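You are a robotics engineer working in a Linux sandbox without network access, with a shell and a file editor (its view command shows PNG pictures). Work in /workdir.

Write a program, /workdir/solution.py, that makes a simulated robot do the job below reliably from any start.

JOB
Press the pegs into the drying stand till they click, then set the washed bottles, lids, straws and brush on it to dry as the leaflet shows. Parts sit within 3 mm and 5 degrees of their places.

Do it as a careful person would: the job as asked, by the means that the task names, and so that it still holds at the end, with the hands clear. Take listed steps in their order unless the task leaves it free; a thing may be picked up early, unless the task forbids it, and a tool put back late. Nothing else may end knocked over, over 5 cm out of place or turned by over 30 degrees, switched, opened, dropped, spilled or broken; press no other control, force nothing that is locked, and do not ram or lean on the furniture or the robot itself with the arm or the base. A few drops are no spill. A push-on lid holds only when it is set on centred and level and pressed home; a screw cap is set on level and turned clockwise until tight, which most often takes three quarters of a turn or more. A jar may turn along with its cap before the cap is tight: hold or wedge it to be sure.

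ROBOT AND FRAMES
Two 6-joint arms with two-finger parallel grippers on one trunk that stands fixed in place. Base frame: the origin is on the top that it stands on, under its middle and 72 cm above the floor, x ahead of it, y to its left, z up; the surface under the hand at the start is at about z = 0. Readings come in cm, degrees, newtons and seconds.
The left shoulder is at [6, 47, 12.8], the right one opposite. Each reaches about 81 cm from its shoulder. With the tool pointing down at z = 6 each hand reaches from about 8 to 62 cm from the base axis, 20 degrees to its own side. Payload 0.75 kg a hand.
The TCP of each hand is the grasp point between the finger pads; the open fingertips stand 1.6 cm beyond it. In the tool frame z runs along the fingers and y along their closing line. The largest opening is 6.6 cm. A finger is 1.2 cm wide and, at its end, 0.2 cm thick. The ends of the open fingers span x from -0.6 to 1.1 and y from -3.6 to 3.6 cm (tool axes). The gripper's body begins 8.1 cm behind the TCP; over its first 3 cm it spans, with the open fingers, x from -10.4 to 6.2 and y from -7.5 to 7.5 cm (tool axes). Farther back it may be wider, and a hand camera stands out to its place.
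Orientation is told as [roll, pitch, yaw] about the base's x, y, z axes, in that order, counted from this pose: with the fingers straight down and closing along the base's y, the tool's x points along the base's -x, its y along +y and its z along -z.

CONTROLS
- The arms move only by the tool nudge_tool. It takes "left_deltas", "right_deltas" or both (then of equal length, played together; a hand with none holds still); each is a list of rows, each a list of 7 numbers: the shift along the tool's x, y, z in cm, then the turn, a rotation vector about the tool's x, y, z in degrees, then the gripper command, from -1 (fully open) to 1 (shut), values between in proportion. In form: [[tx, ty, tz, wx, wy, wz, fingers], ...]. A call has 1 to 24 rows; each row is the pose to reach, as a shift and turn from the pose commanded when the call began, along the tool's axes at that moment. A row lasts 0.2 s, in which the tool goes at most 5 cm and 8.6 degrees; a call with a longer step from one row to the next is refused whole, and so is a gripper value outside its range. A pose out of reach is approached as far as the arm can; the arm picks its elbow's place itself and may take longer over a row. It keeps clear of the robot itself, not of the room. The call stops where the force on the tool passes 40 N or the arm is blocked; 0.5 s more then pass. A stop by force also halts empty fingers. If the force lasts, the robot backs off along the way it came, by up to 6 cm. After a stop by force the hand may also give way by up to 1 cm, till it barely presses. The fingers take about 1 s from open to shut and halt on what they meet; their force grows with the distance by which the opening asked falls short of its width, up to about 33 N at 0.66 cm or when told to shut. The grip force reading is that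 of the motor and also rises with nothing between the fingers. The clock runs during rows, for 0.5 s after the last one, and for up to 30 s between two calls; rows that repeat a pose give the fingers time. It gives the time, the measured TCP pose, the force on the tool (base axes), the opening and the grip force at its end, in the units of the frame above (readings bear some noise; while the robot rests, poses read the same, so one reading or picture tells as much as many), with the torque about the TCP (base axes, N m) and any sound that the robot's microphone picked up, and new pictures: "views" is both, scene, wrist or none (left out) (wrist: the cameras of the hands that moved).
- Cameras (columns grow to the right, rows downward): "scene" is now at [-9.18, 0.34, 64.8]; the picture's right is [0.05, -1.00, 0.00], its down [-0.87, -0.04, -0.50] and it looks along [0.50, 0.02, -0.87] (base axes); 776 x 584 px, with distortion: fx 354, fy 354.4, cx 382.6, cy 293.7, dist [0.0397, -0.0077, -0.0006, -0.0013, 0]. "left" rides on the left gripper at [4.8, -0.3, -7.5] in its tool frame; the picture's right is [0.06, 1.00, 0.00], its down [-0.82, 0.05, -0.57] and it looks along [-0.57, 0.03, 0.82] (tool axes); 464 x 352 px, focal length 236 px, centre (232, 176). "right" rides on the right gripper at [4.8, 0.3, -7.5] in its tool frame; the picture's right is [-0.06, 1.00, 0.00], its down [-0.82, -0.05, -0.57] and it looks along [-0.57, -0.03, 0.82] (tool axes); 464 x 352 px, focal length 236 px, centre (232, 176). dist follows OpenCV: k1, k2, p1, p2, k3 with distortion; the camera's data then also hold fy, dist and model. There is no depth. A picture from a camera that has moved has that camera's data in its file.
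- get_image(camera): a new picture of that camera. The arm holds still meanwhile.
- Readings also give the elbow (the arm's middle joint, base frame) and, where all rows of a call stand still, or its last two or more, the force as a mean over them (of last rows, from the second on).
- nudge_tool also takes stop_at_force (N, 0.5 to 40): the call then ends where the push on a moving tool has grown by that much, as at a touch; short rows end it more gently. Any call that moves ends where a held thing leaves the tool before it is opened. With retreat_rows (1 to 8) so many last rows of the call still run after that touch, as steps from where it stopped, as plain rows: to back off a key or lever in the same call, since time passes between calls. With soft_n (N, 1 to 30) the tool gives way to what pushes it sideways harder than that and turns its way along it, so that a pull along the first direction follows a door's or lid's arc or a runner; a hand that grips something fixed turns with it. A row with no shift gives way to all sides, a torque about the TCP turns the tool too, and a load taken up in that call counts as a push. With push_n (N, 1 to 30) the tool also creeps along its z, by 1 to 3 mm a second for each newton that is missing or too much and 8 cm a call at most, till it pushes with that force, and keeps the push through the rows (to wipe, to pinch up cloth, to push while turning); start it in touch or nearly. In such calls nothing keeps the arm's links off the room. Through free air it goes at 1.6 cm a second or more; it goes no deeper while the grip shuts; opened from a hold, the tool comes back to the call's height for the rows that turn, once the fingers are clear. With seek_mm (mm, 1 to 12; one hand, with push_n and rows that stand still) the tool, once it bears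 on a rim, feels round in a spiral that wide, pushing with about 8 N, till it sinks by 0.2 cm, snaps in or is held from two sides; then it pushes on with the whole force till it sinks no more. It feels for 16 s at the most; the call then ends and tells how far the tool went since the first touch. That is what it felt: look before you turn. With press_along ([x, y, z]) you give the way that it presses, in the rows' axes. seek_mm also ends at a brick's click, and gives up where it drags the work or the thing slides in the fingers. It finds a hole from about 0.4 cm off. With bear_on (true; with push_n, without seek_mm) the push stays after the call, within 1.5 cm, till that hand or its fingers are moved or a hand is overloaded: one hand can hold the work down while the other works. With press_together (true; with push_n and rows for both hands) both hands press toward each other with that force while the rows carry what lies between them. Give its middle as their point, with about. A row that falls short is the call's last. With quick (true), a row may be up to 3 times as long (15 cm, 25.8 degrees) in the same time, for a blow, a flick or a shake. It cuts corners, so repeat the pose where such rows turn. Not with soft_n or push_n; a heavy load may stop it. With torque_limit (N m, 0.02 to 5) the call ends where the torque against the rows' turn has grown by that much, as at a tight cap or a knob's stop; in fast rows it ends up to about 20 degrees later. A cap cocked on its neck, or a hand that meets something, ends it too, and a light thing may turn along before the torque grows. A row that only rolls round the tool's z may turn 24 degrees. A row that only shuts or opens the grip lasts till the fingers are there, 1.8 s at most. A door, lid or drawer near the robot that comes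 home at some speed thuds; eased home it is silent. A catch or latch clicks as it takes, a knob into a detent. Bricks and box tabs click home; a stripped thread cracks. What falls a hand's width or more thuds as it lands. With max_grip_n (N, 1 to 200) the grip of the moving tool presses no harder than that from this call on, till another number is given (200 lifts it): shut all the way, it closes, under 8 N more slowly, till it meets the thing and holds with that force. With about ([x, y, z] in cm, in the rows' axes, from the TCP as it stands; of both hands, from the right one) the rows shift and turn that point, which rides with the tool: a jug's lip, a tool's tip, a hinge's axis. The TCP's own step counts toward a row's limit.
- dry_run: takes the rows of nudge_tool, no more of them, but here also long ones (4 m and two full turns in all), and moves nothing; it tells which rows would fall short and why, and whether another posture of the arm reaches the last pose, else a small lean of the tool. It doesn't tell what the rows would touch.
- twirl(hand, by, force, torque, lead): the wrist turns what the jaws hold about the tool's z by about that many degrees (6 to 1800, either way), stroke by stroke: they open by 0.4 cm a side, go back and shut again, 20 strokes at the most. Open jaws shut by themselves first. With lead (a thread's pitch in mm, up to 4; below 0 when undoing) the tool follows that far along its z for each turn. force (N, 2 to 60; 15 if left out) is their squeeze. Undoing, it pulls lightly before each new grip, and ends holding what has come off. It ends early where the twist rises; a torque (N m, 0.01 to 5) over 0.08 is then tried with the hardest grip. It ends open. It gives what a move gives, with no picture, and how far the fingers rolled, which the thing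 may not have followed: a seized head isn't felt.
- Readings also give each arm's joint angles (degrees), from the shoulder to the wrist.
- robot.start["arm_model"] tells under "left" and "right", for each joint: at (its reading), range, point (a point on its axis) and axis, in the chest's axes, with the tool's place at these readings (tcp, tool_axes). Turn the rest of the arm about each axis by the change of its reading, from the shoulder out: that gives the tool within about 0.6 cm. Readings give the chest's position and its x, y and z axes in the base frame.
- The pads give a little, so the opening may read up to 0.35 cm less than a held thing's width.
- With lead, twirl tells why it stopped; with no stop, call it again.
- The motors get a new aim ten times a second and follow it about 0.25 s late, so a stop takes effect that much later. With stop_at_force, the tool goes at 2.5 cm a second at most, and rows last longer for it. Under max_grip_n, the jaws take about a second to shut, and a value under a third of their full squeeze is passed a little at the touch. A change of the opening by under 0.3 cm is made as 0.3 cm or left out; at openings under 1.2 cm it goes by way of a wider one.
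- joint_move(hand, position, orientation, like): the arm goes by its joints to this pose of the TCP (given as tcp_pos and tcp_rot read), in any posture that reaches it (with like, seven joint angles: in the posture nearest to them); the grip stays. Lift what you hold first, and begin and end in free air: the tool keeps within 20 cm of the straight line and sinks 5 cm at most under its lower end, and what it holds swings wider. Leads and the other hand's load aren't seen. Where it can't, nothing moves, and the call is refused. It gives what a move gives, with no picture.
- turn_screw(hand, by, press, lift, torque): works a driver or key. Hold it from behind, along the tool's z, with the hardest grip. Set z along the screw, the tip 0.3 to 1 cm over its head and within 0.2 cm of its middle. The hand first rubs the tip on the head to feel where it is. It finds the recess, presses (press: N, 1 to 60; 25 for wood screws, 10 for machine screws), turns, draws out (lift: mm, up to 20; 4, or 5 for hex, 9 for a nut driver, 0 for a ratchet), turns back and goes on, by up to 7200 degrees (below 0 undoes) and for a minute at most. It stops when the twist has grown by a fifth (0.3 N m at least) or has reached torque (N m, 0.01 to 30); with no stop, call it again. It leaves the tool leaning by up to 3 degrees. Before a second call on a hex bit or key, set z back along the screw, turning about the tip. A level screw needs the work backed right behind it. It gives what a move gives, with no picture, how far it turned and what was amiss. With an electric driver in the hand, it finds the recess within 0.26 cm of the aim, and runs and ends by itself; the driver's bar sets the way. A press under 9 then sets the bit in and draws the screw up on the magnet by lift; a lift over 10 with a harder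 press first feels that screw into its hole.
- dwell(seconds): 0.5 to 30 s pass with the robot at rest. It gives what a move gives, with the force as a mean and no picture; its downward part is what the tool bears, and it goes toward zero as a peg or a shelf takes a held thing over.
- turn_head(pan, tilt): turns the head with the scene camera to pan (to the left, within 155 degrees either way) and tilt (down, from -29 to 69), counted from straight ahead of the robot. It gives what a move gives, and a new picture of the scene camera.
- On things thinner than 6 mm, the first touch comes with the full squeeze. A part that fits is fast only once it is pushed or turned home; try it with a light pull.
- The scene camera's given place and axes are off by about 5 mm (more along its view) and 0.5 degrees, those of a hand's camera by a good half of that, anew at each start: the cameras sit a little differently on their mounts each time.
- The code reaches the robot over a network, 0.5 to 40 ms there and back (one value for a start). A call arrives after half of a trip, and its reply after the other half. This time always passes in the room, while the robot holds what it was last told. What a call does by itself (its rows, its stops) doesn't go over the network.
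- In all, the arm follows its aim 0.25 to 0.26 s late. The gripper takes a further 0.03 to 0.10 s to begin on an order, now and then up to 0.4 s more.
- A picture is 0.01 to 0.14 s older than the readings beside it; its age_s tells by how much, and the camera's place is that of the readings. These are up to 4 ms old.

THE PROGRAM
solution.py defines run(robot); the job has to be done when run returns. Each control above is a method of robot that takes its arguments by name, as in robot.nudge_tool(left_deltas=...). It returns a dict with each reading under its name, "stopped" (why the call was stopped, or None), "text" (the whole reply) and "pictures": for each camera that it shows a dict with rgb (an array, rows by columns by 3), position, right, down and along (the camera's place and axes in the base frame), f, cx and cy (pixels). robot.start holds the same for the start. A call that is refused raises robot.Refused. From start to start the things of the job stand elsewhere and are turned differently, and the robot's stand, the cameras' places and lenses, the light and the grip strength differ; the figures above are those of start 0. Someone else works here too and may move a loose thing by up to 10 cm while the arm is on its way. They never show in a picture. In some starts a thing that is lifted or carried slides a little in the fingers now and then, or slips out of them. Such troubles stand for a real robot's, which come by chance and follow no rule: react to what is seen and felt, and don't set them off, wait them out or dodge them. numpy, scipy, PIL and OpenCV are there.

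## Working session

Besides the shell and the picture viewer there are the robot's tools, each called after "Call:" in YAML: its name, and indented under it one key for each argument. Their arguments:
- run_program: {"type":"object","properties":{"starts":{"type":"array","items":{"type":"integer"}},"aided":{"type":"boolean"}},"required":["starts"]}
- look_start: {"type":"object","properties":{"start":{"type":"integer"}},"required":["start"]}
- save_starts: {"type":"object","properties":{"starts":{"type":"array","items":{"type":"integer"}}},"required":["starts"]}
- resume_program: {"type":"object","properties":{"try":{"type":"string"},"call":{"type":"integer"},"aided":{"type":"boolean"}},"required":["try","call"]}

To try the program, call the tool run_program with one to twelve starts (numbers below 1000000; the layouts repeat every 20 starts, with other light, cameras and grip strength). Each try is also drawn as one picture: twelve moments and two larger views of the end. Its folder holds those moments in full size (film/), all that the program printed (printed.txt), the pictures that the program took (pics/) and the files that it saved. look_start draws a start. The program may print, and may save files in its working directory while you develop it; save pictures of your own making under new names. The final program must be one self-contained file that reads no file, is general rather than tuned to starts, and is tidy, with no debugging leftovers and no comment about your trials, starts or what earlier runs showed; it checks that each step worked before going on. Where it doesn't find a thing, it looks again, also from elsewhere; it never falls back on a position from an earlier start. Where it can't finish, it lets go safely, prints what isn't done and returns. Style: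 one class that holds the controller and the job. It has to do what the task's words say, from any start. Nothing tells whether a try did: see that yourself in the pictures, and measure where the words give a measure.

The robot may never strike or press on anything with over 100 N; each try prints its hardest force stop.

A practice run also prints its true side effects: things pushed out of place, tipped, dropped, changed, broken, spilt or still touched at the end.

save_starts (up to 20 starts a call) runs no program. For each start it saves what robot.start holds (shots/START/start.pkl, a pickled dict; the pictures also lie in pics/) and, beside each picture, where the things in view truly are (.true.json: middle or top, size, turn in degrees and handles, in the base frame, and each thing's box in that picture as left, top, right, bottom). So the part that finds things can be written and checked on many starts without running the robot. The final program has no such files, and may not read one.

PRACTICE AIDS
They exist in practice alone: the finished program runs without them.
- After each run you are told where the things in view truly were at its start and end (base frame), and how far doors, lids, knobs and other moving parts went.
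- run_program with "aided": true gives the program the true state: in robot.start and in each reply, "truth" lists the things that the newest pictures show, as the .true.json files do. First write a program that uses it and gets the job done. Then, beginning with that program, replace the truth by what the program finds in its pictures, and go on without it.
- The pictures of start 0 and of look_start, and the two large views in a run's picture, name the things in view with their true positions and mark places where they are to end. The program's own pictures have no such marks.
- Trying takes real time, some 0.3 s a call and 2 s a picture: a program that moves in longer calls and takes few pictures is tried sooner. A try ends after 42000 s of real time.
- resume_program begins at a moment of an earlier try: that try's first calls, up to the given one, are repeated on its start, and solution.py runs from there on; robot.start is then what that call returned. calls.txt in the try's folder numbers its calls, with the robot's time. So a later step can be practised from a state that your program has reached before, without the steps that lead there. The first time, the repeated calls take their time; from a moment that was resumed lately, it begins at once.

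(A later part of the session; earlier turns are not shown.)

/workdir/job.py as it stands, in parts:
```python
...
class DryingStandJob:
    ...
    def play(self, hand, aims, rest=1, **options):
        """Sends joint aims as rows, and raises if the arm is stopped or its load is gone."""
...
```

```bash
cd /workdir && head -260 p4_act.py
```

```text
    # ------------------------------------------------------------ moving

    def joints(self, hand, tools):
        """The joint readings at which the tool truly has these poses."""
        arm = self.arms[hand]
        return inverse(hand, invert(arm.parent.pose) @ tools) - arm.offset

    def tool_at(self, hand, q):
        arm = self.arms[hand]
        return arm.parent.pose @ forward(hand, q + arm.offset).tool

    def play(self, hand, aims, rest=1, **options):
        """Sends joint aims as rows, and raises if the arm is stopped or its load is gone."""
        arm = self.arms[hand]
        aims = np.vstack([subdivide(hand, np.vstack([arm.aim, aims]), 4.6, 8)] + [aims[-1:]] * rest)
        for batch in np.array_split(aims, (len(aims) + 23) // 24):
            moves = invert(forward(hand, arm.aim).tool) @ forward(hand, batch).tool
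            rows = [[*map(float, np.r_[move[:3, 3], rotation_vector(move[:3, :3])]), arm.grip] for move in moves]
            reply = self.robot.nudge_tool(**{hand + '_deltas': rows}, **options)
            self.read(reply)
            arm.aim = batch[-1]
            if reply['stopped']:
                self.take_over(hand)
            if arm.load is not None and arm.opening < arm.held_width - .45:
                part, arm.load = arm.load, None
                part.parent, part.pose, part.found = None, self.where(part), False
                raise RuntimeError(f'the {part.kind.name} has slipped out of the {hand} hand')
            if reply['stopped']:
                raise RuntimeError(reply['stopped'])
        return reply

    def take_over(self, hand):
        """After a stop the robot has an aim of its own: makes it a known one where the arm stands."""
        arm = self.arms[hand]
        arm.aim = arm.angles
        tool = forward(hand, arm.aim).tool
        R = tool[:3, :3] @ TOOL_DOWN
        angles = np.degrees([np.arctan2(R[2, 1], R[2, 2]), -np.arcsin(R[2, 0].clip(-1, 1)), np.arctan2(R[1, 0], R[0, 0])])
        try:
            self.read(self.robot.joint_move(hand=hand, position=(tool[:3, 3] + SHOULDERS[hand]).tolist(),
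                                            orientation=angles.tolist(), like=np.insert(arm.aim, 2, 0).tolist()))
        except self.robot.Refused:
            pass  # a stop leaves the aim at or near the measured pose anyway

    def follow(self, hand, path, step, rest=1):
        """Follows a joint path, aiming each joint beyond its goal by its dead zone, and slows down at the end."""
        arm = self.arms[hand]
        goals = subdivide(hand, np.vstack([arm.angles, path]), step, min(2.5 * step, 7))
        before = goals[-2] if len(goals) > 1 else arm.angles
        goals = np.vstack([goals[:-1], before + np.array([[.65], [1]]) * (goals[-1] - before)])
        aims, reached = [], arm.angles
        for goal, middle, half in zip(goals, *dead_zone(hand, goals)):
            moving = abs(goal - reached) > .03
            arm.way, reached = np.where(moving, np.sign(goal - reached), arm.way), np.where(moving, goal, reached)
            aims.append(goal - middle + arm.way * (half + np.where(arm.way > 0, *arm.extra_lag)))
        self.play(hand, np.array(aims), rest)

    def miss(self, hand, goal):
        """How far the tool, or a point a hand's width from it, is from where these joint angles put it."""
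        error = invert(forward(hand, goal).tool) @ forward(hand, self.arms[hand].angles).tool
        return length(error[:3, 3]) + 6 * np.radians(length(rotation_vector(error[:3, :3])))

    def settle(self, hand, goal, tolerance):
        """Brings the joints to their goal in free air, learning their dead zones from what is left."""
        arm = self.arms[hand]
        for _ in range(5):
            left = self.miss(hand, goal)
            if left > 1.5:
                raise RuntimeError(f'the {hand} arm does not get where it is sent')
            if left < tolerance:
                return
            learnt = .8 * arm.way * (goal - arm.angles) * np.array([arm.way > 0, arm.way < 0])
            arm.extra_lag = (arm.extra_lag + learnt).clip(-.5, .7)
            self.follow(hand, goal[None], 1, rest=2)

    def glide(self, hand, tool, step=1.2, tolerance=None):
        """Moves the tool straight to a pose; with a tolerance, it is settled there."""
        start = self.where(self.arms[hand])
        twist = np.radians(rotation_vector(start[:3, :3].T @ tool[:3, :3]))
        shares = np.linspace(0, 1, int(length(tool[:3, 3] - start[:3, 3]) / step) + 2)[1:]
        path = self.joints(hand, np.array([pose(start[:3, :3] @ cv2.Rodrigues(twist * share)[0],
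                                                start[:3, 3] + share * (tool[:3, 3] - start[:3, 3])) for share in shares]))
        hops = abs(np.diff(np.vstack([self.arms[hand].angles, path]), axis=0))
        if not ((path > JOINT_LOW - 6) & (path < JOINT_HIGH + 2) & (hops < 40)).all():
            raise RuntimeError(f'the {hand} arm cannot go straight to its pose')
        self.follow(hand, path, 1.2 * step, rest=2)
        if tolerance:
            self.settle(hand, path[-1], tolerance)
        return path[-1]

    def set_fingers(self, hand, opening, squeeze=200):
        arm = self.arms[hand]
        arm.grip = float(np.clip(1 - 2 * opening / FULL_OPENING, -1, 1))
        self.play(hand, arm.aim[None], rest=3 if opening == 0 else 1, max_grip_n=squeeze)

    def press(self, hand, point, force):
        """Pushes straight down on a point with about this force: each joint aims beyond its angle by as much as
        its share of the load bends it."""
        arm = self.arms[hand]
        lever = carry(invert(arm.parent.pose), point[None])[0]
        torque = np.r_[-Z, np.cross(lever, -Z)] @ joint_twists(forward(hand, arm.angles + arm.offset)) * force / 100
        middle, half = dead_zone(hand, arm.angles)
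        bend = np.degrees(torque / STIFFNESS)
        aim = arm.angles - middle + bend + np.clip(bend, -half, half)
        arm.way = np.where(abs(bend) > half, np.sign(bend), arm.way)
        return self.play(hand, np.linspace(arm.aim, aim, 5)[1:], rest=2)

    # ------------------------------------------------------------ planning

    def obstacles(self, hand, without=None, other_arm=True):
        """All that this hand must keep clear of, as cylinders."""
        cylinders = [cylinder(*piece) for piece in ROBOT_FRAME]
        for body in [self.stand] + self.parts:
            T = self.where(body)
            if not body.ever_found or body is without or body is self.arms[hand].load:
                continue
            if body is self.stand:
                pieces = [(shape.at, shape.at + Z * shape.h.max(), shape.r.max()) for shape in STAND.solids]
            else:
                pieces = [(Z * low, Z * high, radius) for low, high, radius in body.kind.hull]
            cylinders += [cylinder(*carry(T, np.array([a, b])), radius) for a, b, radius in pieces]
        if other_arm:
            cylinders += self.as_obstacles(self.other(hand), self.arms[self.other(hand)].angles[None])
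        return np.array(cylinders)

    def as_obstacles(self, hand, postures):
        coarse = ~IS_FINGER | (np.arange(len(IS_FINGER)) % 3 == 0)
        return [[*middle, *Z, 0, 0, radius + 1.5] for balls in self.balls(hand, postures, FULL_OPENING / 2)
                for middle, radius in zip(balls[coarse], BALL_RADII[coarse])]

    @staticmethod
    def other(hand):
        return 'left' if hand == 'right' else 'right'

    def clearance(self, hand, postures, opening, obstacles, floor=RIM_HEIGHT, load=None):
        """The least gap round the arm and its load for each posture; the fingers may go down to the floor."""
        radii = np.where(IS_FINGER, BALL_RADII, BALL_RADII + .4)[:-3]  # the last balls sit in the arm's own base
        floors = np.where(IS_FINGER, floor, max(floor, RIM_HEIGHT))[:-3]
        balls = self.balls(hand, postures, opening)[:, :-3]
        if load is not None:
            extra = surface_balls(load.kind)
            balls = np.concatenate([balls, carry(self.tool_at(hand, postures) @ load.pose, extra[:, :3])], 1)
            radii, floors = np.r_[radii, extra[:, 3]], np.r_[floors, np.full(len(extra), floor)]
        gaps = np.concatenate([cylinder_gaps(some, obstacles) for some in np.array_split(balls, len(balls) // 40 + 1)])
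        leaflet = np.maximum((LEAFLET_CORNER - balls[..., :2]).max(-1), balls[..., 2] - LEAFLET_TOP)
        walls = (([26, 0] - np.array([-18, -68])) - abs(balls[..., :2] - [26, 0])).min(-1)
        return (np.minimum.reduce([gaps, leaflet, walls, balls[..., 2] - floors]) - radii).min(1)

    def travel(self, hand, goal, floor=RIM_HEIGHT):
        """Takes the arm to a posture by the shortest and lowest clear way."""
        arm = self.arms[hand]
        if not np.isfinite(goal).all():
            raise RuntimeError(f'the {hand} arm cannot reach its pose')
        ends, obstacles = np.array([arm.angles, goal]), self.obstacles(hand)
        tools = self.tool_at(hand, ends)
        gaps = self.clearance(hand, ends, arm.opening, obstacles, floor, arm.load)
        routes = [ends]
        for rise in (2, 4, 7, 10, 14, 19, 25):
            for lifts in (np.full(2, rise), (tools[:, 2, 3].min() + rise - tools[:, 2, 3]).clip(0)):
                above = self.joints(hand, pose(t=lifts[:, None] * Z) @ tools)
                above = np.where(np.isfinite(posture_cost(above))[:, None], above, ends - np.outer(lifts, np.eye(6)[1]))
                routes.append(np.array([ends[0], *above, ends[1]]))
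                for _ in range(8):
                    aside = above.mean(0) + self.random.normal(size=6) * [15, 14, 14, 20, 15, 20] - [0, 10, -6, 0, 0, 0]
                    routes.append(np.array([ends[0], above[0], aside.clip(JOINT_LOW, JOINT_HIGH), above[1], ends[1]]))
        best, least = None, -.6
        for route in sorted(routes, key=lambda route: length(np.diff(route, axis=0) * [1, 1.5, 1.5, .3, .5, .2]).sum()):
            path = subdivide(hand, route, 1.6, 5)
            gone = np.cumsum(length(np.diff(self.balls(hand, np.vstack([ends[:1], path]), 0), axis=0)).max(1))
            wanted = np.minimum.reduce([gaps[0] + .25 * gone, gaps[1] + .25 * (gone[-1] - gone), np.full(len(path), 1.8)])
            spare = (self.clearance(hand, path, arm.opening, obstacles, floor, arm.load) - wanted).min()
            if spare > least:
                best, least = route, spare
            if spare > -.2:
                break
        if best is None:
            raise RuntimeError(f'the {hand} arm finds no clear way')
        self.follow(hand, best[1:], 2.5, rest=2)
        self.settle(hand, goal, 1)

    def park(self, hand, floor=RIM_HEIGHT):
        """Takes a hand to the side of the table, from where its camera overlooks it."""
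        side = SIDE[hand]
        goal = self.joints(hand, pose(pointing(90 * side, -20) @ TOOL_DOWN, [28, -49 * side, 28]))
        if self.miss(hand, goal) > 2:
            self.travel(hand, goal, floor)

    def view_from(self, hand, target, distance, liking, obstacles, floor=RIM_HEIGHT):
        """The best posture for a hand's camera to see a point, given a cost for each azimuth and elevation."""
        azimuth, elevation = (grid.ravel() for grid in np.meshgrid(np.arange(0, 360, 12), np.arange(20, 90, 10)))
        R = pointing(azimuth, elevation - 73) @ TOOL_DOWN
        eyes = target - distance * R @ turn(1, -17)[:, 2]
        postures = self.joints(hand, pose(R, eyes - R @ self.cameras[hand].pose[:3, 3]))
        cost = posture_cost(postures) + liking(azimuth, elevation, eyes) + length(postures - self.arms[hand].angles) / 300
        cost[np.isnan(cost)] = np.inf
        good = np.flatnonzero(np.isfinite(cost))
        if len(good):
            gaps = self.clearance(hand, postures[good], FULL_OPENING, obstacles, floor)
            cost[good] += np.where(gaps > 1.5, 4 * np.exp(1.5 - gaps), np.inf)
        return postures[cost.argmin()] if np.isfinite(cost.min()) else None

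    @staticmethod
    def grips_of(kind):
        """All ways to take a kind of part: the tool in the part's frame, the width there and a cost."""
        ways = [(height, lean, depth, .4 * i + .35 * k + 1.2 * depth ** 2) for i, height in enumerate(kind.grips)
                for k, lean in enumerate(kind.leans) for depth in DEPTHS]
        shape = kind.solids[0]
        return Record(poses=np.array([grip_pose(*way[:3]) for way in ways]), cost=np.array([way[3] for way in ways]),
                      heights=[way[0] for way in ways], width=2 * np.interp(kind.grips[0], shape.h, shape.r))

    def stations(self, hand, tools, rise):
        """Postures for each grip: at it, backed off half and all the way, and lifted half and all the way."""
        return self.joints(hand, np.stack([tools, *(tools @ pose(t=-Z * BACK_OFF * share) for share in (.45, 1)),
                                           *(pose(t=Z * rise * share) @ tools for share in (.5, 1))]))

    def grip_costs(self, hand, kind, T, grips, width, rise, obstacles):
        """For a part at T: the cost of the best spin of each grip about the part's axis, and the tool's pose."""
        axis = T[:3, 2]
        tilt = angle_between(axis, Z)
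        level = pose(pointing(np.degrees(np.arctan2(axis[1], axis[0])), tilt), T[:3, 3])
        tools = level @ SPINS @ grips[:, None]
        postures = self.stations(hand, tools, rise)
        cost = posture_cost(postures).max(0) + 30 * tools[..., 2, 1] ** 2
        cost[(tools[..., 2, 2] > -.2) | (abs(tools[..., 2, 1]) > .55) | ~(abs(postures - postures[0]).max((0, 3)) < 70)] = np.inf
        floor = np.clip(T[2, 3] - resting_height(kind, tilt), 0, STAND_FLOOR) - .1
        for station in postures:
            good = np.isfinite(cost)
            if good.any():
                gaps = self.clearance(hand, station[good], self.open_width(width), obstacles, floor)
                cost[good] += np.where(gaps > 0, 2 * np.exp(-gaps / .35), np.inf)
        return cost.min(1), tools[np.arange(len(grips)), cost.argmin(1)]

    @staticmethod
    def open_width(width):
        return min(width + 1.8, FULL_OPENING)

    def lift_for(self, part):
        """How far a part must go straight up to be free."""
        middle, stand = self.middle(part), self.where(self.stand)
        near = [place.entry + place.pose[2, 3] + stand[2, 3] for place in self.places if place.kind is part.kind
                and length((stand @ place.pose)[:2, 3] - middle[:2]) < 2.5]
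        return max([3.] + [top + 1.5 - self.where(part)[2, 3] for top in near if self.where(part)[2, 2] > .8])

    def plan(self, part, place):
        """A hand and a grip that take a part to its place or, failing that, to a spot on the table for a new grip."""
        kind, grips = part.kind, self.grips_of(part.kind)
        hands = sorted(self.arms, key=lambda hand: length(SHOULDERS[hand] - self.middle(part)))
        poses = [part.pose] + [part.pose @ pose(turn(1, 180), Z * kind.top)] * (kind is STRAW)
        picks, puts, plans = {}, {}, []
        for hand in hands:
            puts[hand] = self.grip_costs(hand, kind, self.where(self.stand) @ place.pose, grips.poses, grips.width,
                                         place.entry + HOVER, self.obstacles(hand, part, other_arm=False))
            for T in poses:
                picks[hand] = self.grip_costs(hand, kind, self.where(part.parent) @ T, grips.poses, grips.width,
                                              self.lift_for(part), self.obstacles(hand, other_arm=False))
                plans.append(self.best_plan(hand, grips, T, picks[hand], puts[hand], place, 0))
            if min(plan.cost for plan in plans) < 12:
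                break
        if not np.isfinite(min(plan.cost for plan in plans)):
```

```bash
cd /workdir && tail -n +261 p4_act.py; cat devrun.py dbg.py show.py solution.py view.py
```

```text
            tilt = next((tilt for tilt in kind.rests if 60 < tilt < 120), 90)
            for spot in self.free_spots(part):
                for azimuth in range(0, 360, 30):
                    R = pointing(azimuth, tilt)
                    T = pose(R, spot - R @ Z * kind.top / 2 * [1, 1, 0] + Z * resting_height(kind, tilt))
                    lying = {hand: self.grip_costs(hand, kind, T, grips.poses, grips.width, 3,
                                                   self.obstacles(hand, part, other_arm=False)) for hand in hands}
                    onward = min((lying[hand][0] + puts[hand][0] + grips.cost).min() for hand in hands)
                    goal = Record(pose=T, entry=0, snaps=False, kind=None)
                    plans += [self.best_plan(hand, grips, poses[-1], picks[hand], lying[hand], goal, onward) for hand in hands]
        plan = min(plans, key=lambda plan: plan.cost)
        if not np.isfinite(plan.cost):
            raise RuntimeError(f'there is no way to grip the {kind.name}')
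        if plan.part_pose is not part.pose:
            self.assume(part, part.parent, plan.part_pose, [.3, .3, .2, 1, 1, 1])
        return plan

    @staticmethod
    def best_plan(hand, grips, T, picks, puts, goal, onward):
        cost = picks[0] + puts[0] + grips.cost + onward
        best = cost.argmin()
        return Record(hand=hand, cost=cost[best], part_pose=T, pick=picks[1][best], put=puts[1][best], goal=goal,
                      height=grips.heights[best], width=grips.width)

    def free_spots(self, part):
        """A few spots on the bare table, well apart, with the nearest to the part first."""
        room = part.kind.hull[:, 1].max() / 2 + 2
        spots = []
        for spot in sorted(TABLE_GRID[self.bare][::3], key=lambda spot: length(spot - self.middle(part))):
            around = length(TABLE_GRID - spot) < room
            if around.sum() > 3 * room ** 2 and self.bare[around].mean() > .97 and all(length(spot - other) > 7 for other in spots):
                spots.append(spot)
        return spots[:5]

    def station_helper(self, plan, part):
        """Puts the idle hand where its camera sees the place from the side, clear of the working arm."""
        hand, helper = plan.hand, self.other(plan.hand)
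        if plan.goal.kind is None:
            return self.park(helper)
        working = np.vstack([self.stations(hand, plan.pick, self.lift_for(part))[::2],
                             self.stations(hand, plan.put, plan.goal.entry + HOVER)[::2]])
        target = (self.where(self.stand) @ plan.goal.pose)[:3, 3] + Z * (min(plan.goal.entry, 6) + 2)
        own = np.degrees(np.arctan2(plan.put[1, 2], plan.put[0, 2]))
        things = self.obstacles(helper, part, other_arm=False)
        arm = np.array(self.as_obstacles(hand, working[3:4])) - np.eye(9)[8] * 1.5

        def liking(azimuth, elevation, eyes):
            lines = eyes[:, None] + np.linspace(.05, .88, 18)[:, None] * (target - eyes)[:, None]
            hidden = cylinder_gaps(lines, np.vstack([things, arm])).min(1) < .5
            return 3 * np.cos(np.radians(azimuth - own)) ** 2 + ((elevation - 35) / 25) ** 2 + 5 * hidden
        obstacles = np.vstack([things, self.as_obstacles(hand, working)])
        for distance in (23, 30):
            posture = self.view_from(helper, target, distance, liking, obstacles)
            if posture is not None:
                if self.clearance(helper, posture[None], FULL_OPENING, self.obstacles(helper))[0] < 1.5:
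                    self.park(hand)
                self.set_fingers(helper, FULL_OPENING)
                return self.travel(helper, posture)
        self.park(helper)

    # ------------------------------------------------------------ the job

    def calibrate(self):
        """Finds the stand, and the errors of each arm and its camera from looks at the fingers and at the stand."""
        high = 15  # over all that may stand on the trays
        views = {name: develop(picture, self.cameras[name]) for name, picture in self.robot.start['pictures'].items()}
        for hand, arm in self.arms.items():
            self.fit([views[hand]], [arm], [arm])
        self.detect([views['scene']], [STAND])
        for hand in self.arms:
            self.park(hand, high)
        if not self.stand.found:
            self.search(self.stand)
        for hand, arm in self.arms.items():
            for aside, steep in ((0, 60), (-60, 50), (50, 50), (-30, 80)):
                def liking(azimuth, elevation, _):
                    return 8 * (1 - np.cos(np.radians(azimuth - SIDE[hand] * (65 + aside)))) + ((elevation - steep) / 15) ** 2
                posture = self.view_from(hand, self.where(self.stand)[:3, 3], 36, liking, self.obstacles(hand), high)
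                if posture is not None:
                    self.travel(hand, posture, high)
                    self.observe(self.look(hand, 'scene'), [self.stand])
            self.park(hand, high)
        self.survey()

    def search(self, body):
        """Looks for a thing with the arms out of the way."""
        for hand in self.arms:
            self.park(hand)
        self.survey()
        if not body.found:
            raise RuntimeError(f'the {body.kind.name} is nowhere to be seen')

    def pick(self, part, plan):
        hand, arm = plan.hand, self.arms[plan.hand]
        planned, rise = self.where(part), self.lift_for(part)
        grip = invert(planned) @ plan.pick
        self.set_fingers(hand, self.open_width(plan.width))
        self.travel(hand, self.joints(hand, plan.pick @ pose(t=-Z * BACK_OFF)))
        for back in (2.5, 0, 0):
            self.confirm(self.look(hand, 'scene'), part)
            tool = self.where(part) @ grip
            if length(tool[:3, 3] - plan.pick[:3, 3]) > 1.2 or angle_between(tool[:3, 2], plan.pick[:3, 2]) > 8:
                raise RuntimeError(f'the {part.kind.name} lies otherwise than planned')
            if self.miss(hand, self.joints(hand, tool)) > .15:
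                self.glide(hand, tool @ pose(t=-Z * back), tolerance=.3 if back else .12)
        self.set_fingers(hand, 0, part.kind.squeeze)
        if not -.5 < arm.opening - plan.width < .3:
            part.found = False
            raise RuntimeError(f'the grip on the {part.kind.name} is {arm.opening} cm wide')
        # the pads centre the part and square it up
        T = invert(self.where(arm)) @ self.where(part)
        axis = T[:3, 2] * [1, 0, 1] / length(T[[0, 2], 2])
        origin = (T[:3, 3] + T[:3, 2] * plan.height) * [1, 0, 1] - axis * plan.height
        self.assume(part, arm, pose(np.c_[np.cross(Y, axis), Y, axis], origin), [.15, .05, .15, .8, 2, .8])
        arm.load, arm.held_width = part, arm.opening
        self.vacate(part)
        self.glide(hand, pose(t=Z * rise) @ self.where(arm))
        self.confirm(self.look(hand, 'scene'), part)

    def vacate(self, part):
        for place in self.places:
            if place.part is part:
                place.part = None

    def goal_pose(self, goal):
        return goal.pose if goal.kind is None else self.where(self.stand) @ goal.pose

    def offset_from(self, part, goal):
        """A part's origin in the frame of its goal, and the angle between their axes."""
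        T = invert(self.goal_pose(goal)) @ self.where(part)
        if part.kind is STRAW and T[2, 2] < 0:
            T = T @ pose(turn(1, 180), Z * STRAW.top)
        return T[:3, 3], angle_between(T[:3, 2], Z)

    def put(self, hand, goal):
        """Brings the held part over its goal, lines it up by sight, lowers it and lets go."""
        arm = self.arms[hand]
        part = arm.load
        cost, tools = self.grip_costs(hand, part.kind, self.goal_pose(goal), invert(part.pose)[None], arm.opening,
                                      goal.entry + HOVER, self.obstacles(hand))
        if not np.isfinite(cost[0]):
            raise RuntimeError(f'the {part.kind.name} cannot be set down as it is held')
        spin = invert(self.goal_pose(goal)) @ tools[0] @ part.pose
        cameras = (hand, 'scene') if goal.kind is None else (hand, self.other(hand), 'scene')
        bodies = [part] if goal.kind is None else [part, self.stand]

        def tool(rise):
            return pose(t=Z * rise) @ self.goal_pose(goal) @ spin @ invert(part.pose)
        self.travel(hand, self.joints(hand, tool(goal.entry + HOVER)))
        fit = .05 if part.kind.hull[0, 2] < 1 and goal.kind is not None else .15
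        for _ in range(6):
            self.confirm(self.look(*cameras), *bodies)
            low = self.joints(hand, tool(goal.entry + .5))
            error = (self.where(part) @ invert(tool(goal.entry + .5) @ part.pose))
            tip = self.where(part)[:3, 3] - (tool(goal.entry + .5) @ part.pose)[:3, 3]
            if length(tip[:2]) < fit and abs(tip[2]) < .3 and length(rotation_vector(error[:3, :3])) < 1.2:
                break
            self.glide(hand, tool(goal.entry + (HOVER if length(tip[:2]) > 1 else .5)), tolerance=.07)
        if goal.entry:
            self.enter(hand, goal, tool, cameras)
        else:
            self.glide(hand, tool(.03), step=.3)
        self.let_go(hand, None if goal.kind is None else self.stand)
        self.confirm(self.look(*cameras), part)

    def enter(self, hand, goal, tool, cameras):
        """Lowers a lined-up part into or over its place, checking on the way that it does go in."""
        part = self.arms[hand].load
        self.glide(hand, tool(goal.entry - .55), step=.25)
        self.confirm(self.look(*cameras), part)
        offset, _ = self.offset_from(part, goal)
        if offset[2] > goal.entry - .25 and not goal.snaps:
            raise RuntimeError(f'the {part.kind.name} does not go in')
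        if goal.snaps:
            for force in (8, 14, 20, 26, 31):
                reply = self.press(hand, self.where(part)[:3, 3], force)
                if 'click' in reply['text']:
                    break
            else:
                raise RuntimeError(f'the {part.kind.name} does not click')
            self.press(hand, self.where(part)[:3, 3], 0)
        else:
            if goal.entry > 4:
                self.glide(hand, tool(1.5), step=.8)
                self.confirm(self.look(*cameras), part)
            self.glide(hand, tool(0), step=.4)

    def let_go(self, hand, parent):
        """Opens the fingers and draws them back; what they held now belongs to this parent."""
        arm = self.arms[hand]
        part, arm.load = arm.load, None
        if part is not None:
            self.assume(part, parent, invert(self.where(parent)) @ self.where(part), [.15, .15, .2, 2, 2, 2])
        self.set_fingers(hand, self.open_width(arm.opening))
        self.glide(hand, self.where(arm) @ pose(t=-Z * BACK_OFF))

    def sits(self, part, place):
        offset, tilt = self.offset_from(part, place)
        return length(offset[:2]) < .25 and abs(offset[2]) < .25 and tilt < 4.5

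    def fill(self, place):
        """One go at a place: takes a fitting part there, or to the table for another grip."""
        self.survey()
        taken = [other.part for other in self.places]
        free = [part for part in self.parts if part.kind is place.kind and not any(part is other for other in taken)]
        if not any(part.found for part in free):
            self.search(free[0])
        target = self.goal_pose(place)[:3, 3]
        part = min((part for part in free if part.found), key=lambda part: length(self.middle(part) - target))
        plan = self.plan(part, place)
        self.station_helper(plan, part)
        self.pick(part, plan)
        self.put(plan.hand, plan.goal)
        if plan.goal is place:
            if not self.sits(part, place):
                raise RuntimeError(f'the {part.kind.name} does not sit right: {self.offset_from(part, place)}')
            place.part = part

    def run(self):
        self.calibrate()
        for place in self.places:
            for _ in range(3):
                if place.part is None:
                    self.fill(place)


def run(robot):
    DryingStandJob(robot).run()
import sys,traceback,os
from dbg import *
class Proxy:
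    def __init__(s,robot): s.r=robot;s.start=robot.start;s.Refused=robot.Refused;s.n=0;s.log=[];s.last=robot.start
    def __getattr__(s,name):
        f=getattr(s.r,name)
        def call(**k):
            r=f(**k);s.n+=1;s.last=r
            odd=[l for l in r['text'].split('\n') if not l.startswith(('left_','right_','chest','head','clock','left joints','right joints','stops so far','picture','taken')) and l.strip()]
            if odd: print(f'   [{s.n}] TEXT',odd)
            return r
        return call
class Dev(DryingStandJob):
    loud=1;upto=99
    def say(s,*a): print(f'[{s.robot.n} {s.reading["clock"]:.0f}s]',*a)
    def keep(s,views,tag):
        ims=[overlay(s,v) for v in views]
        H=max(i.shape[0] for i in ims)
        cv2.imwrite(f'o{s.robot.n:04d}_{tag}.jpg',np.hstack([np.pad(i,((0,H-i.shape[0]),(0,0),(0,0))) for i in ims])[...,::-1],[1,90])
    def look(s,*names):
        v=super().look(*names)
        if s.loud>1 or True:
            state=pickle.dumps({k:x for k,x in vars(s).items() if k not in('robot','reading')})
            pics={n:dict(p,rgb=cv2.imencode('.png',p['rgb'],[16,1])[1]) for n,p in s.reading['pictures'].items() if n in names}
            pickle.dump((state,pics,names,{k:x for k,x in s.reading.items() if k!='pictures'}),open(f's{s.robot.n:04d}.pkl','wb'))
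        return v
    def fit(s,views,nodes,focus):
        t=super().fit(views,nodes,focus);s.tally=t;return t
    def observe(s,views,focus=(),alone=False):
        r=super().observe(views,focus,alone)
        if s.loud>1 or r[1]: s.say('  obs',[(b.kind.name,)+tuple(round(float(x),2) for x in s.tally.get(b.number,(0,0))) for b in focus],'wrong',[(s.nodes[n].kind.name,n) for n in r[1]])
        return r
    def settle(s,hand,goal,tol):
        m=s.miss(hand,goal);n=s.robot.n;e=s.arms[hand].angles-goal;super().settle(hand,goal,tol)
        if s.loud>1: s.say(f'  settle {hand} {m:.2f}->{s.miss(hand,goal):.2f} in {s.robot.n-n}',e*s.arms[hand].way)
    def plan(s,part,place):
        t=time.time();p=super().plan(part,place);g=invert(s.where(part))@p.pick
        s.say('PLAN',part.kind.name,p.hand,'cost %.1f h %.1f lean %.0f'%(p.cost,p.height,angle_between(g[:3,2],-Z)*np.sign(-g[2,0])),'at',s.middle(part),'q',s.joints(p.hand,p.pick).round(),s.joints(p.hand,p.put).round(),'' if p.goal.kind else p.goal.pose[:3,3],'%.1fs'%(time.time()-t));return p
    def confirm(s,views,*b):
        try: super().confirm(views,*b)
        finally:
            if s.loud>1:
                p=b[0]
                if p.parent is not None and p.parent.pose is None: s.say('  held',p.pose[:3,3],'pitch %.1f side %.1f'%(np.degrees(np.arctan2(p.pose[0,2],-p.pose[2,2])),np.degrees(p.pose[1,2])),'w',p.parent.opening,*(s.offset_from(p,s.goal) if getattr(s,'goal',None) else ()))
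    def put(s,hand,goal):
        s.goal=goal;part=s.arms[hand].load
        try: super().put(hand,goal)
        finally: s.goal=None
        s.say('PUT',part.kind.name,*s.offset_from(part,goal))
    def press(s,hand,point,force):
        r=super().press(hand,point,force);s.say('  press',force,s.offset_from(s.arms[hand].load,s.goal) if s.arms[hand].load else '',r[hand+'_wrist_force']);return r
    def calibrate(s):
        super().calibrate()
        for h,a in s.arms.items(): s.say(h,a.offset,np.degrees(np.sqrt(np.diag(s.covariance)[a.slot])))
        s.say('missing',[b.kind.name for b in s.parts if not b.found])
        if s.loud>1:
            for b in s.known(): print('   ',b.kind.name,middle(s,b),s.where(b)[:3,2])
def go(robot,loud=1,cls=Dev,f=None):
    j=cls(Proxy(robot));j.loud=loud;t=time.time()
    try: (f or cls.run)(j)
    except Exception: traceback.print_exc(limit=-4,file=sys.stdout)
    j.say('END real %.0fs'%(time.time()-t));return j
def restore(run,n):
    f=glob.glob(f'/workdir/runs/{run:03d}_*/s{n:04d}.pkl')[0];state,pics,names,reading=pickle.load(open(f,'rb'))
    j=Dev.__new__(Dev);vars(j).update(pickle.loads(state));j.reading=reading;j.robot=Record(n=n);j.loud=2
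    K={k.name:k for k in [STAND,TALL_PEG,MUSHROOM_PEG,*BOTTLES,*LIDS,BRUSH,STRAW]}
    for b in [j.stand]+j.parts+j.places: b.kind=K[b.kind.name]
    return j,[develop(dict(pics[n],rgb=cv2.imdecode(pics[n]['rgb'],1)),j.cameras[n]) for n in names]
import json,time,pickle,glob
from job import *
import view as V
np.set_printoptions(precision=2,suppress=True,linewidth=170)
def overlay(j,view,k=1,nodes=None):
    e=j.expected_edges(view,nodes or j.known());im=cv2.resize(view.rgb,None,fx=k,fy=k,interpolation=cv2.INTER_CUBIC)
    if not len(e.points): return im
    off,ok=find_edges(view,e,np.full(len(e.points),3.))
    for p,o,g in zip(project(view,e.points)[0],off,ok):
        cv2.circle(im,tuple(int(v*16) for v in (p+.5)*k-.5),14,(0,0,255) if g and abs(o)<1 else (255,0,255) if g else (255,255,0),-1,shift=4)
    return im
def middle(j,b):
    return carry(j.where(b),(Z*(b.kind.hull[:,1].max()/2 if b.kind is not STAND else 2.4))[None])[0]
KEY={'stand':'stand','tall peg':'tall','mushroom peg':'mush','brush':'brush','straw':'straw'}
def same(b,name):
    n=b.kind.name
    return KEY[n] in name if n in KEY else (n.split()[0] in name and ('lid' in name)==('lid' in n))
def compare(j,things):
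    out=[]
    for t in things:
        c=[b for b in j.known() if same(b,t['name'])]
        d=min((middle(j,b)-t['centre'] for b in c),key=length) if c else np.full(3,99.)
        out.append((t['name'],d))
    return out
from devrun import *
import sys
run=int(sys.argv[1]);rows=[]
for n in map(int,sys.argv[2:]):
    j,v=restore(run,n)
    if os.environ.get('FIT','1')=='1':
        j.loud=0;f=[a.load for a in j.arms.values() if a.load]
        try: j.confirm(v,*f) if f else j.observe(v)
        except RuntimeError as e: print(e)
    ims=[overlay(j,x) if x.size[0]<500 else overlay(j,x)[100:452,156:620] for x in v]
    rows+=ims+[ims[0]*0]*(3-len(ims))
V.sheet(rows,cols=3,k=1,gain=1.15)
import sys; sys.path.insert(0,'/workdir')
import devrun
def f(j):
    j.calibrate()
    for p in j.places[:1]: j.fill(p)
def run(robot): devrun.go(robot,2,f=f)
import cv2,numpy as np,pickle,glob
def sheet(ims,out='v/a.png',cols=3,k=1.4,gain=1.25,names=None):
    ims=[cv2.resize(np.ascontiguousarray(i),None,fx=k,fy=k,interpolation=cv2.INTER_CUBIC if k>=1 else cv2.INTER_AREA) if k!=1 else np.ascontiguousarray(i) for i in ims]
    H=max(i.shape[0] for i in ims);W=max(i.shape[1] for i in ims)
    ims=[np.pad(i,((0,H-i.shape[0]),(0,W-i.shape[1]),(0,0))) for i in ims]
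    for n,i in enumerate(ims): cv2.putText(i,str(names[n] if names else n),(3,16),0,0.5,(255,255,0),1)
    while len(ims)%cols: ims.append(ims[0]*0)
    m=np.vstack([np.hstack(ims[i:i+cols]) for i in range(0,len(ims),cols)])
    cv2.imwrite(out,np.clip(m[...,::-1]*gain,0,255).astype('uint8'))
def load(n,s='*'):
    return pickle.load(open(glob.glob(f'/workdir/runs/{n:03d}_start{s}')[0]+'/log.pkl','rb'))
```

```bash
cd /workdir && ls runs runs/009_start0 | head -80 && tail -45 runs/009_start0/calls.txt | cut -c1-200 && grep -v TEXT runs/009_start0/printed.txt | tail -60 | cut -c1-200
```

```text
runs:
002_start1
003_start0
004_start0
005_start0
005_start14
005_start5
005_start9
006_start21
006_start26
007_start0
008_start0
009_start0

runs/009_start0:
calls.txt
film
film.png
pics
printed.txt
s0006.pkl
s0008.pkl
s0011.pkl
s0013.pkl
s0019.pkl
s0021.pkl
s0024.pkl
s0026.pkl
s0029.pkl
s0030.pkl
s0036.pkl
s0042.pkl
s0049.pkl
s0058.pkl
s0060.pkl
s0067.pkl
s0074.pkl
s0081.pkl
s0088.pkl
s0095.pkl
s0103.pkl
solution.py
64 146.5 s nudge_tool
65 147.9 s nudge_tool
66 149.2 s nudge_tool
67 149.9 s nudge_tool
68 151.6 s nudge_tool
69 152.9 s nudge_tool
70 154.3 s nudge_tool
71 155.6 s nudge_tool
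72 156.9 s nudge_tool
73 158.3 s nudge_tool
74 159.0 s nudge_tool
75 160.7 s nudge_tool
76 162.0 s nudge_tool
77 163.4 s nudge_tool
78 164.7 s nudge_tool
79 166.0 s nudge_tool
80 167.4 s nudge_tool
81 168.1 s nudge_tool
82 169.8 s nudge_tool
83 171.1 s nudge_tool
84 172.5 s nudge_tool
85 173.8 s nudge_tool
86 175.1 s nudge_tool
87 176.5 s nudge_tool
88 177.2 s nudge_tool
89 178.9 s nudge_tool
90 180.4 s nudge_tool
91 181.8 s nudge_tool
92 183.1 s nudge_tool
93 184.5 s nudge_tool
94 185.8 s nudge_tool
95 186.5 s nudge_tool
96 188.2 s nudge_tool
97 189.5 s nudge_tool
98 190.9 s nudge_tool
99 192.2 s nudge_tool
100 193.5 s nudge_tool
101 194.9 s nudge_tool
102 197.2 s nudge_tool
103 197.9 s nudge_tool
104 200.0 s nudge_tool
105 201.8 s nudge_tool
106 203.5 s nudge_tool
107 205.2 s nudge_tool
108 207.0 s nudge_tool
    teal bottle [40.23 25.39  7.22] [ 0.  0. -1.]
    red lid [32.72 41.97  1.88] [-0. -0.  1.]
    orange lid [32.41 25.55  1.88] [ 0. -0.  1.]
    teal lid [32.55 33.77  1.87] [-0. -0.  1.]
    brush [ 21.81 -31.73   2.33] [-0.05 -1.   -0.08]
    straw [23.83 33.9   1.78] [ 0.02  1.   -0.  ]
    straw [27.01 33.85  1.81] [0.02 1.   0.  ]
    straw [20.59 33.94  1.76] [ 0.02  1.   -0.01]
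[30 87s]   obs [] wrong []
[30 87s] PLAN tall peg right cost 1.9 h 6.0 lean 45 at [ 38.59 -25.29   6.38] q [ 54.  17. 111. -46.  69. 121.] [ 76.  43.  64. -40.  47.  65.]  0.5s
[32 93s]   settle left 0.69->0.69 in 0 [-0.11 -0.51 -0.51  0.11 -0.36 -0.07]
[35 104s]   settle right 0.40->0.40 in 0 [-0.33 -0.7  -0.02 -0.55  0.35 -0.22]
[36 105s]   obs [('tall peg', 110.0, 0.96)] wrong []
[41 112s]   settle right 0.52->0.18 in 4 [-0.03 -0.69 -0.22 -0.98  0.29  0.55]
[42 113s]   obs [('tall peg', 111.0, 0.94)] wrong []
[48 121s]   settle right 0.50->0.32 in 5 [-0.22 -0.61  0.04  0.05  0.11  0.42]
[49 122s]   obs [('tall peg', 114.0, 0.88)] wrong []
[55 130s]   settle right 0.46->0.26 in 5 [ 0.02 -0.44 -0.21  0.03  0.26  0.03]
[58 134s]   obs [('tall peg', 63.0, 0.97)] wrong []
[58 134s]   held [4.7  0.   4.77] pitch -45.4 side -0.2 w 0.84
[59 140s]   settle right 0.75->0.75 in 0 [ 0.01 -0.66  0.17  0.49 -0.25  0.17]
[60 140s]   obs [('tall peg', 120.0, 0.98), ('stand', 278.0, 0.92)] wrong []
[60 140s]   held [ 4.7 -0.   4.7] pitch -45.6 side -0.1 w 0.84 [0.18 0.34 4.41] 0.3183979220275138
[66 149s]   settle right 0.99->0.40 in 5 [-0.06 -0.57 -0.36 -0.62  0.94 -0.14]
[67 150s]   obs [('tall peg', 122.0, 0.94), ('stand', 249.0, 0.94)] wrong []
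[67 150s]   held [ 4.71 -0.01  4.7 ] pitch -45.7 side -0.0 w 0.84 [-0.05  0.07  2.05] 0.32708283021063067
[73 158s]   settle right 0.32->0.26 in 5 [ 0.03 -0.22 -0.06  0.09 -0.19  0.11]
[74 159s]   obs [('tall peg', 123.0, 0.92), ('stand', 245.0, 0.9)] wrong []
[74 159s]   held [ 4.71 -0.01  4.73] pitch -45.8 side -0.0 w 0.84 [-0.06 -0.03  1.96] 0.11039425820161747
[80 167s]   settle right 0.18->0.38 in 5 [ 0.01 -0.08  0.13 -0.12  0.02 -0.18]
[81 168s]   obs [('tall peg', 123.0, 0.94), ('stand', 247.0, 0.91)] wrong []
[81 168s]   held [ 4.71 -0.01  4.74] pitch -45.8 side -0.0 w 0.84 [-0.11  0.01  2.05] 0.07189924562073394
[87 176s]   settle right 0.07->0.12 in 5 [-0.03 -0.01 -0.1   0.14 -0.04  0.49]
[88 177s]   obs [('tall peg', 125.0, 0.93), ('stand', 243.0, 0.91)] wrong []
[88 177s]   held [ 4.71 -0.01  4.77] pitch -45.9 side -0.0 w 0.84 [-0.09  0.03  1.77] 0.06991757872593622
[94 186s]   settle right 1.10->0.68 in 5 [-0.01 -0.83 -0.07 -0.1   0.11 -0.18]
[95 186s]   obs [('tall peg', 122.0, 0.97), ('stand', 254.0, 0.91)] wrong []
[95 186s]   held [ 4.71 -0.01  4.77] pitch -45.7 side -0.0 w 0.84 [-0.21 -0.06  2.24] 0.9954564398481283
[101 195s]   settle right 0.49->0.43 in 5 [-0.04 -0.5  -0.2  -0.26 -0.29  0.29]
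[103 198s]   obs [('tall peg', 127.0, 0.94)] wrong []
[103 198s]   held [ 4.72 -0.01  4.78] pitch -45.9 side 0.0 w 0.84 [-0.2   0.16  1.46] 0.6810685197893858
[104 200s]   press 8 (array([ 0.22, -0.53,  1.11]), np.float64(2.9252987241863737)) [3.2, 8.4, 7.7]
[105 202s]   press 14 (array([ 0.92, -1.44,  0.39]), np.float64(7.503377260216512)) [6.2, 9.6, 12.6]
[106 204s]   press 20 (array([ 1.87, -3.28, -0.33]), np.float64(14.270933839822842)) [4.9, 6.1, 19.5]
[107 205s]   press 26 (array([ 4.02, -6.3 , -3.58]), np.float64(21.837996184761845)) [0.7, 9.8, 11.2]
[108 207s]   press 31 (array([ 5.19, -6.23, -3.96]), np.float64(25.425100769845017)) [12.1, 17.6, 26.2]
Traceback (most recent call last):
  File "/workdir/job.py", line 1412, in fill
    self.put(plan.hand, plan.goal)
    ~~~~~~~~^^^^^^^^^^^^^^^^^^^^^^
  File "/workdir/devrun.py", line 47, in put
    try: super().put(hand,goal)
         ~~~~~~~~~~~^^^^^^^^^^^
  File "/workdir/job.py", line 1359, in put
    self.enter(hand, goal, tool, cameras)
    ~~~~~~~~~~^^^^^^^^^^^^^^^^^^^^^^^^^^^
  File "/workdir/job.py", line 1379, in enter
    raise RuntimeError(f'the {part.kind.name} does not click')
RuntimeError: the tall peg does not click
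[108 207s] END real 190s
```

```bash
cd /workdir && cat > solution.py <<'E'
import sys; sys.path.insert(0,'/workdir')
import devrun
from devrun import *
def f(j):
    log=[]
    h='right';a=j.arms[h]
    def go(q,tag,rest=1):
        r=j.play(h,np.array(q,float)[None],rest=rest);log.append((tag,a.aim.copy(),a.angles.copy(),np.array(r[h+'_joint angles']),r[h+'_wrist_force'],r['clock']))
    for P in ([66,26,64,-40,57,65],[30,-5,105,-40,70,100]):
        P=np.array(P,float)
        go(P,'far',3);go(P,'rest',3)
        for d in np.r_[np.arange(0,2.01,.125),np.arange(2,-2.51,-.125),np.arange(-2.5,0.01,.25)]: go(P+d,'stair')
        rng=np.random.default_rng(1);q=P.copy()
        for k in range(40):
            q=P+rng.normal(size=6)*rng.choice([.3,1,3]);go(q,'rand',1)
            if k%4==0: go(q,'rest',3)
    pickle.dump(log,open('log.pkl','wb'))
def run(robot): devrun.go(robot,0,f=f)
E
```

```text
(no output)
```

Call:
run_program:
  starts: [0]

```text
start 0: the program ran to its end; ended at 238 s after 234 calls; force stops 0; side effects: none; picture: runs/010_start0/film.png
truly, at the start (base frame, cm): drying stand base middle [24.2, 2.9, 2.4], turned -98.0 degrees; teal open bottle middle [39.7, 25.5, 7.4], turned -1.0 degrees; teal bottle lid middle [32.0, 33.9, 2.1], turned -1.0 degrees; thick straw middle [20.2, 34.0, 1.8], turned -1.0 degrees; orange open bottle middle [40.0, 41.9, 7.4], turned -1.0 degrees; orange bottle lid middle [31.9, 25.7, 2.1], turned -1.0 degrees; thick straw middle [23.4, 34.0, 1.8], turned -1.0 degrees; red open bottle middle [39.8, 33.7, 7.4], turned -1.0 degrees; red bottle lid middle [32.2, 42.1, 2.1], turned -1.0 degrees; thick straw middle [26.6, 33.9, 1.8], turned -1.0 degrees; small brush middle [21.5, -31.6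, 2.5], turned 86.0 degrees; tall peg middle [38.2, -25.1, 6.6], turned -3.0 degrees; mushroom peg middle [29.7, -24.7, 3.7], turned -3.0 degrees; tall peg middle [37.8, -32.6, 6.6], turned -3.0 degrees; mushroom peg middle [29.3, -32.1, 3.7], turned -3.0 degrees; tall peg middle [37.4, -40.1, 6.6], turned -3.0 degrees
truly, at the end (base frame, cm): drying stand base middle [24.2, 2.9, 2.4], turned -98.0 degrees; teal open bottle middle [39.7, 25.5, 7.4], turned -1.0 degrees; teal bottle lid middle [32.0, 33.9, 2.1], turned -1.0 degrees; thick straw middle [20.2, 34.0, 1.8], turned -1.0 degrees; orange open bottle middle [40.0, 41.9, 7.4], turned -1.0 degrees; orange bottle lid middle [31.9, 25.7, 2.1], turned -1.0 degrees; thick straw middle [23.4, 34.0, 1.8], turned -1.0 degrees; red open bottle middle [39.8, 33.7, 7.4], turned -1.0 degrees; red bottle lid middle [32.2, 42.1, 2.1], turned -1.0 degrees; thick straw middle [26.6, 33.9, 1.8], turned -1.0 degrees; small brush middle [21.5, -31.6, 2.5], turned 86.0 degrees; tall peg middle [38.2, -25.1, 6.6], turned -3.0 degrees; mushroom peg middle [29.7, -24.7, 3.7], turned -3.0 degrees; tall peg middle [37.8, -32.6, 6.6], turned -3.0 degrees; mushroom peg middle [29.3, -32.1, 3.7], turned -3.0 degrees; tall peg middle [37.4, -40.1, 6.6], turned -3.0 degrees
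[234 238s] END real 152s
```

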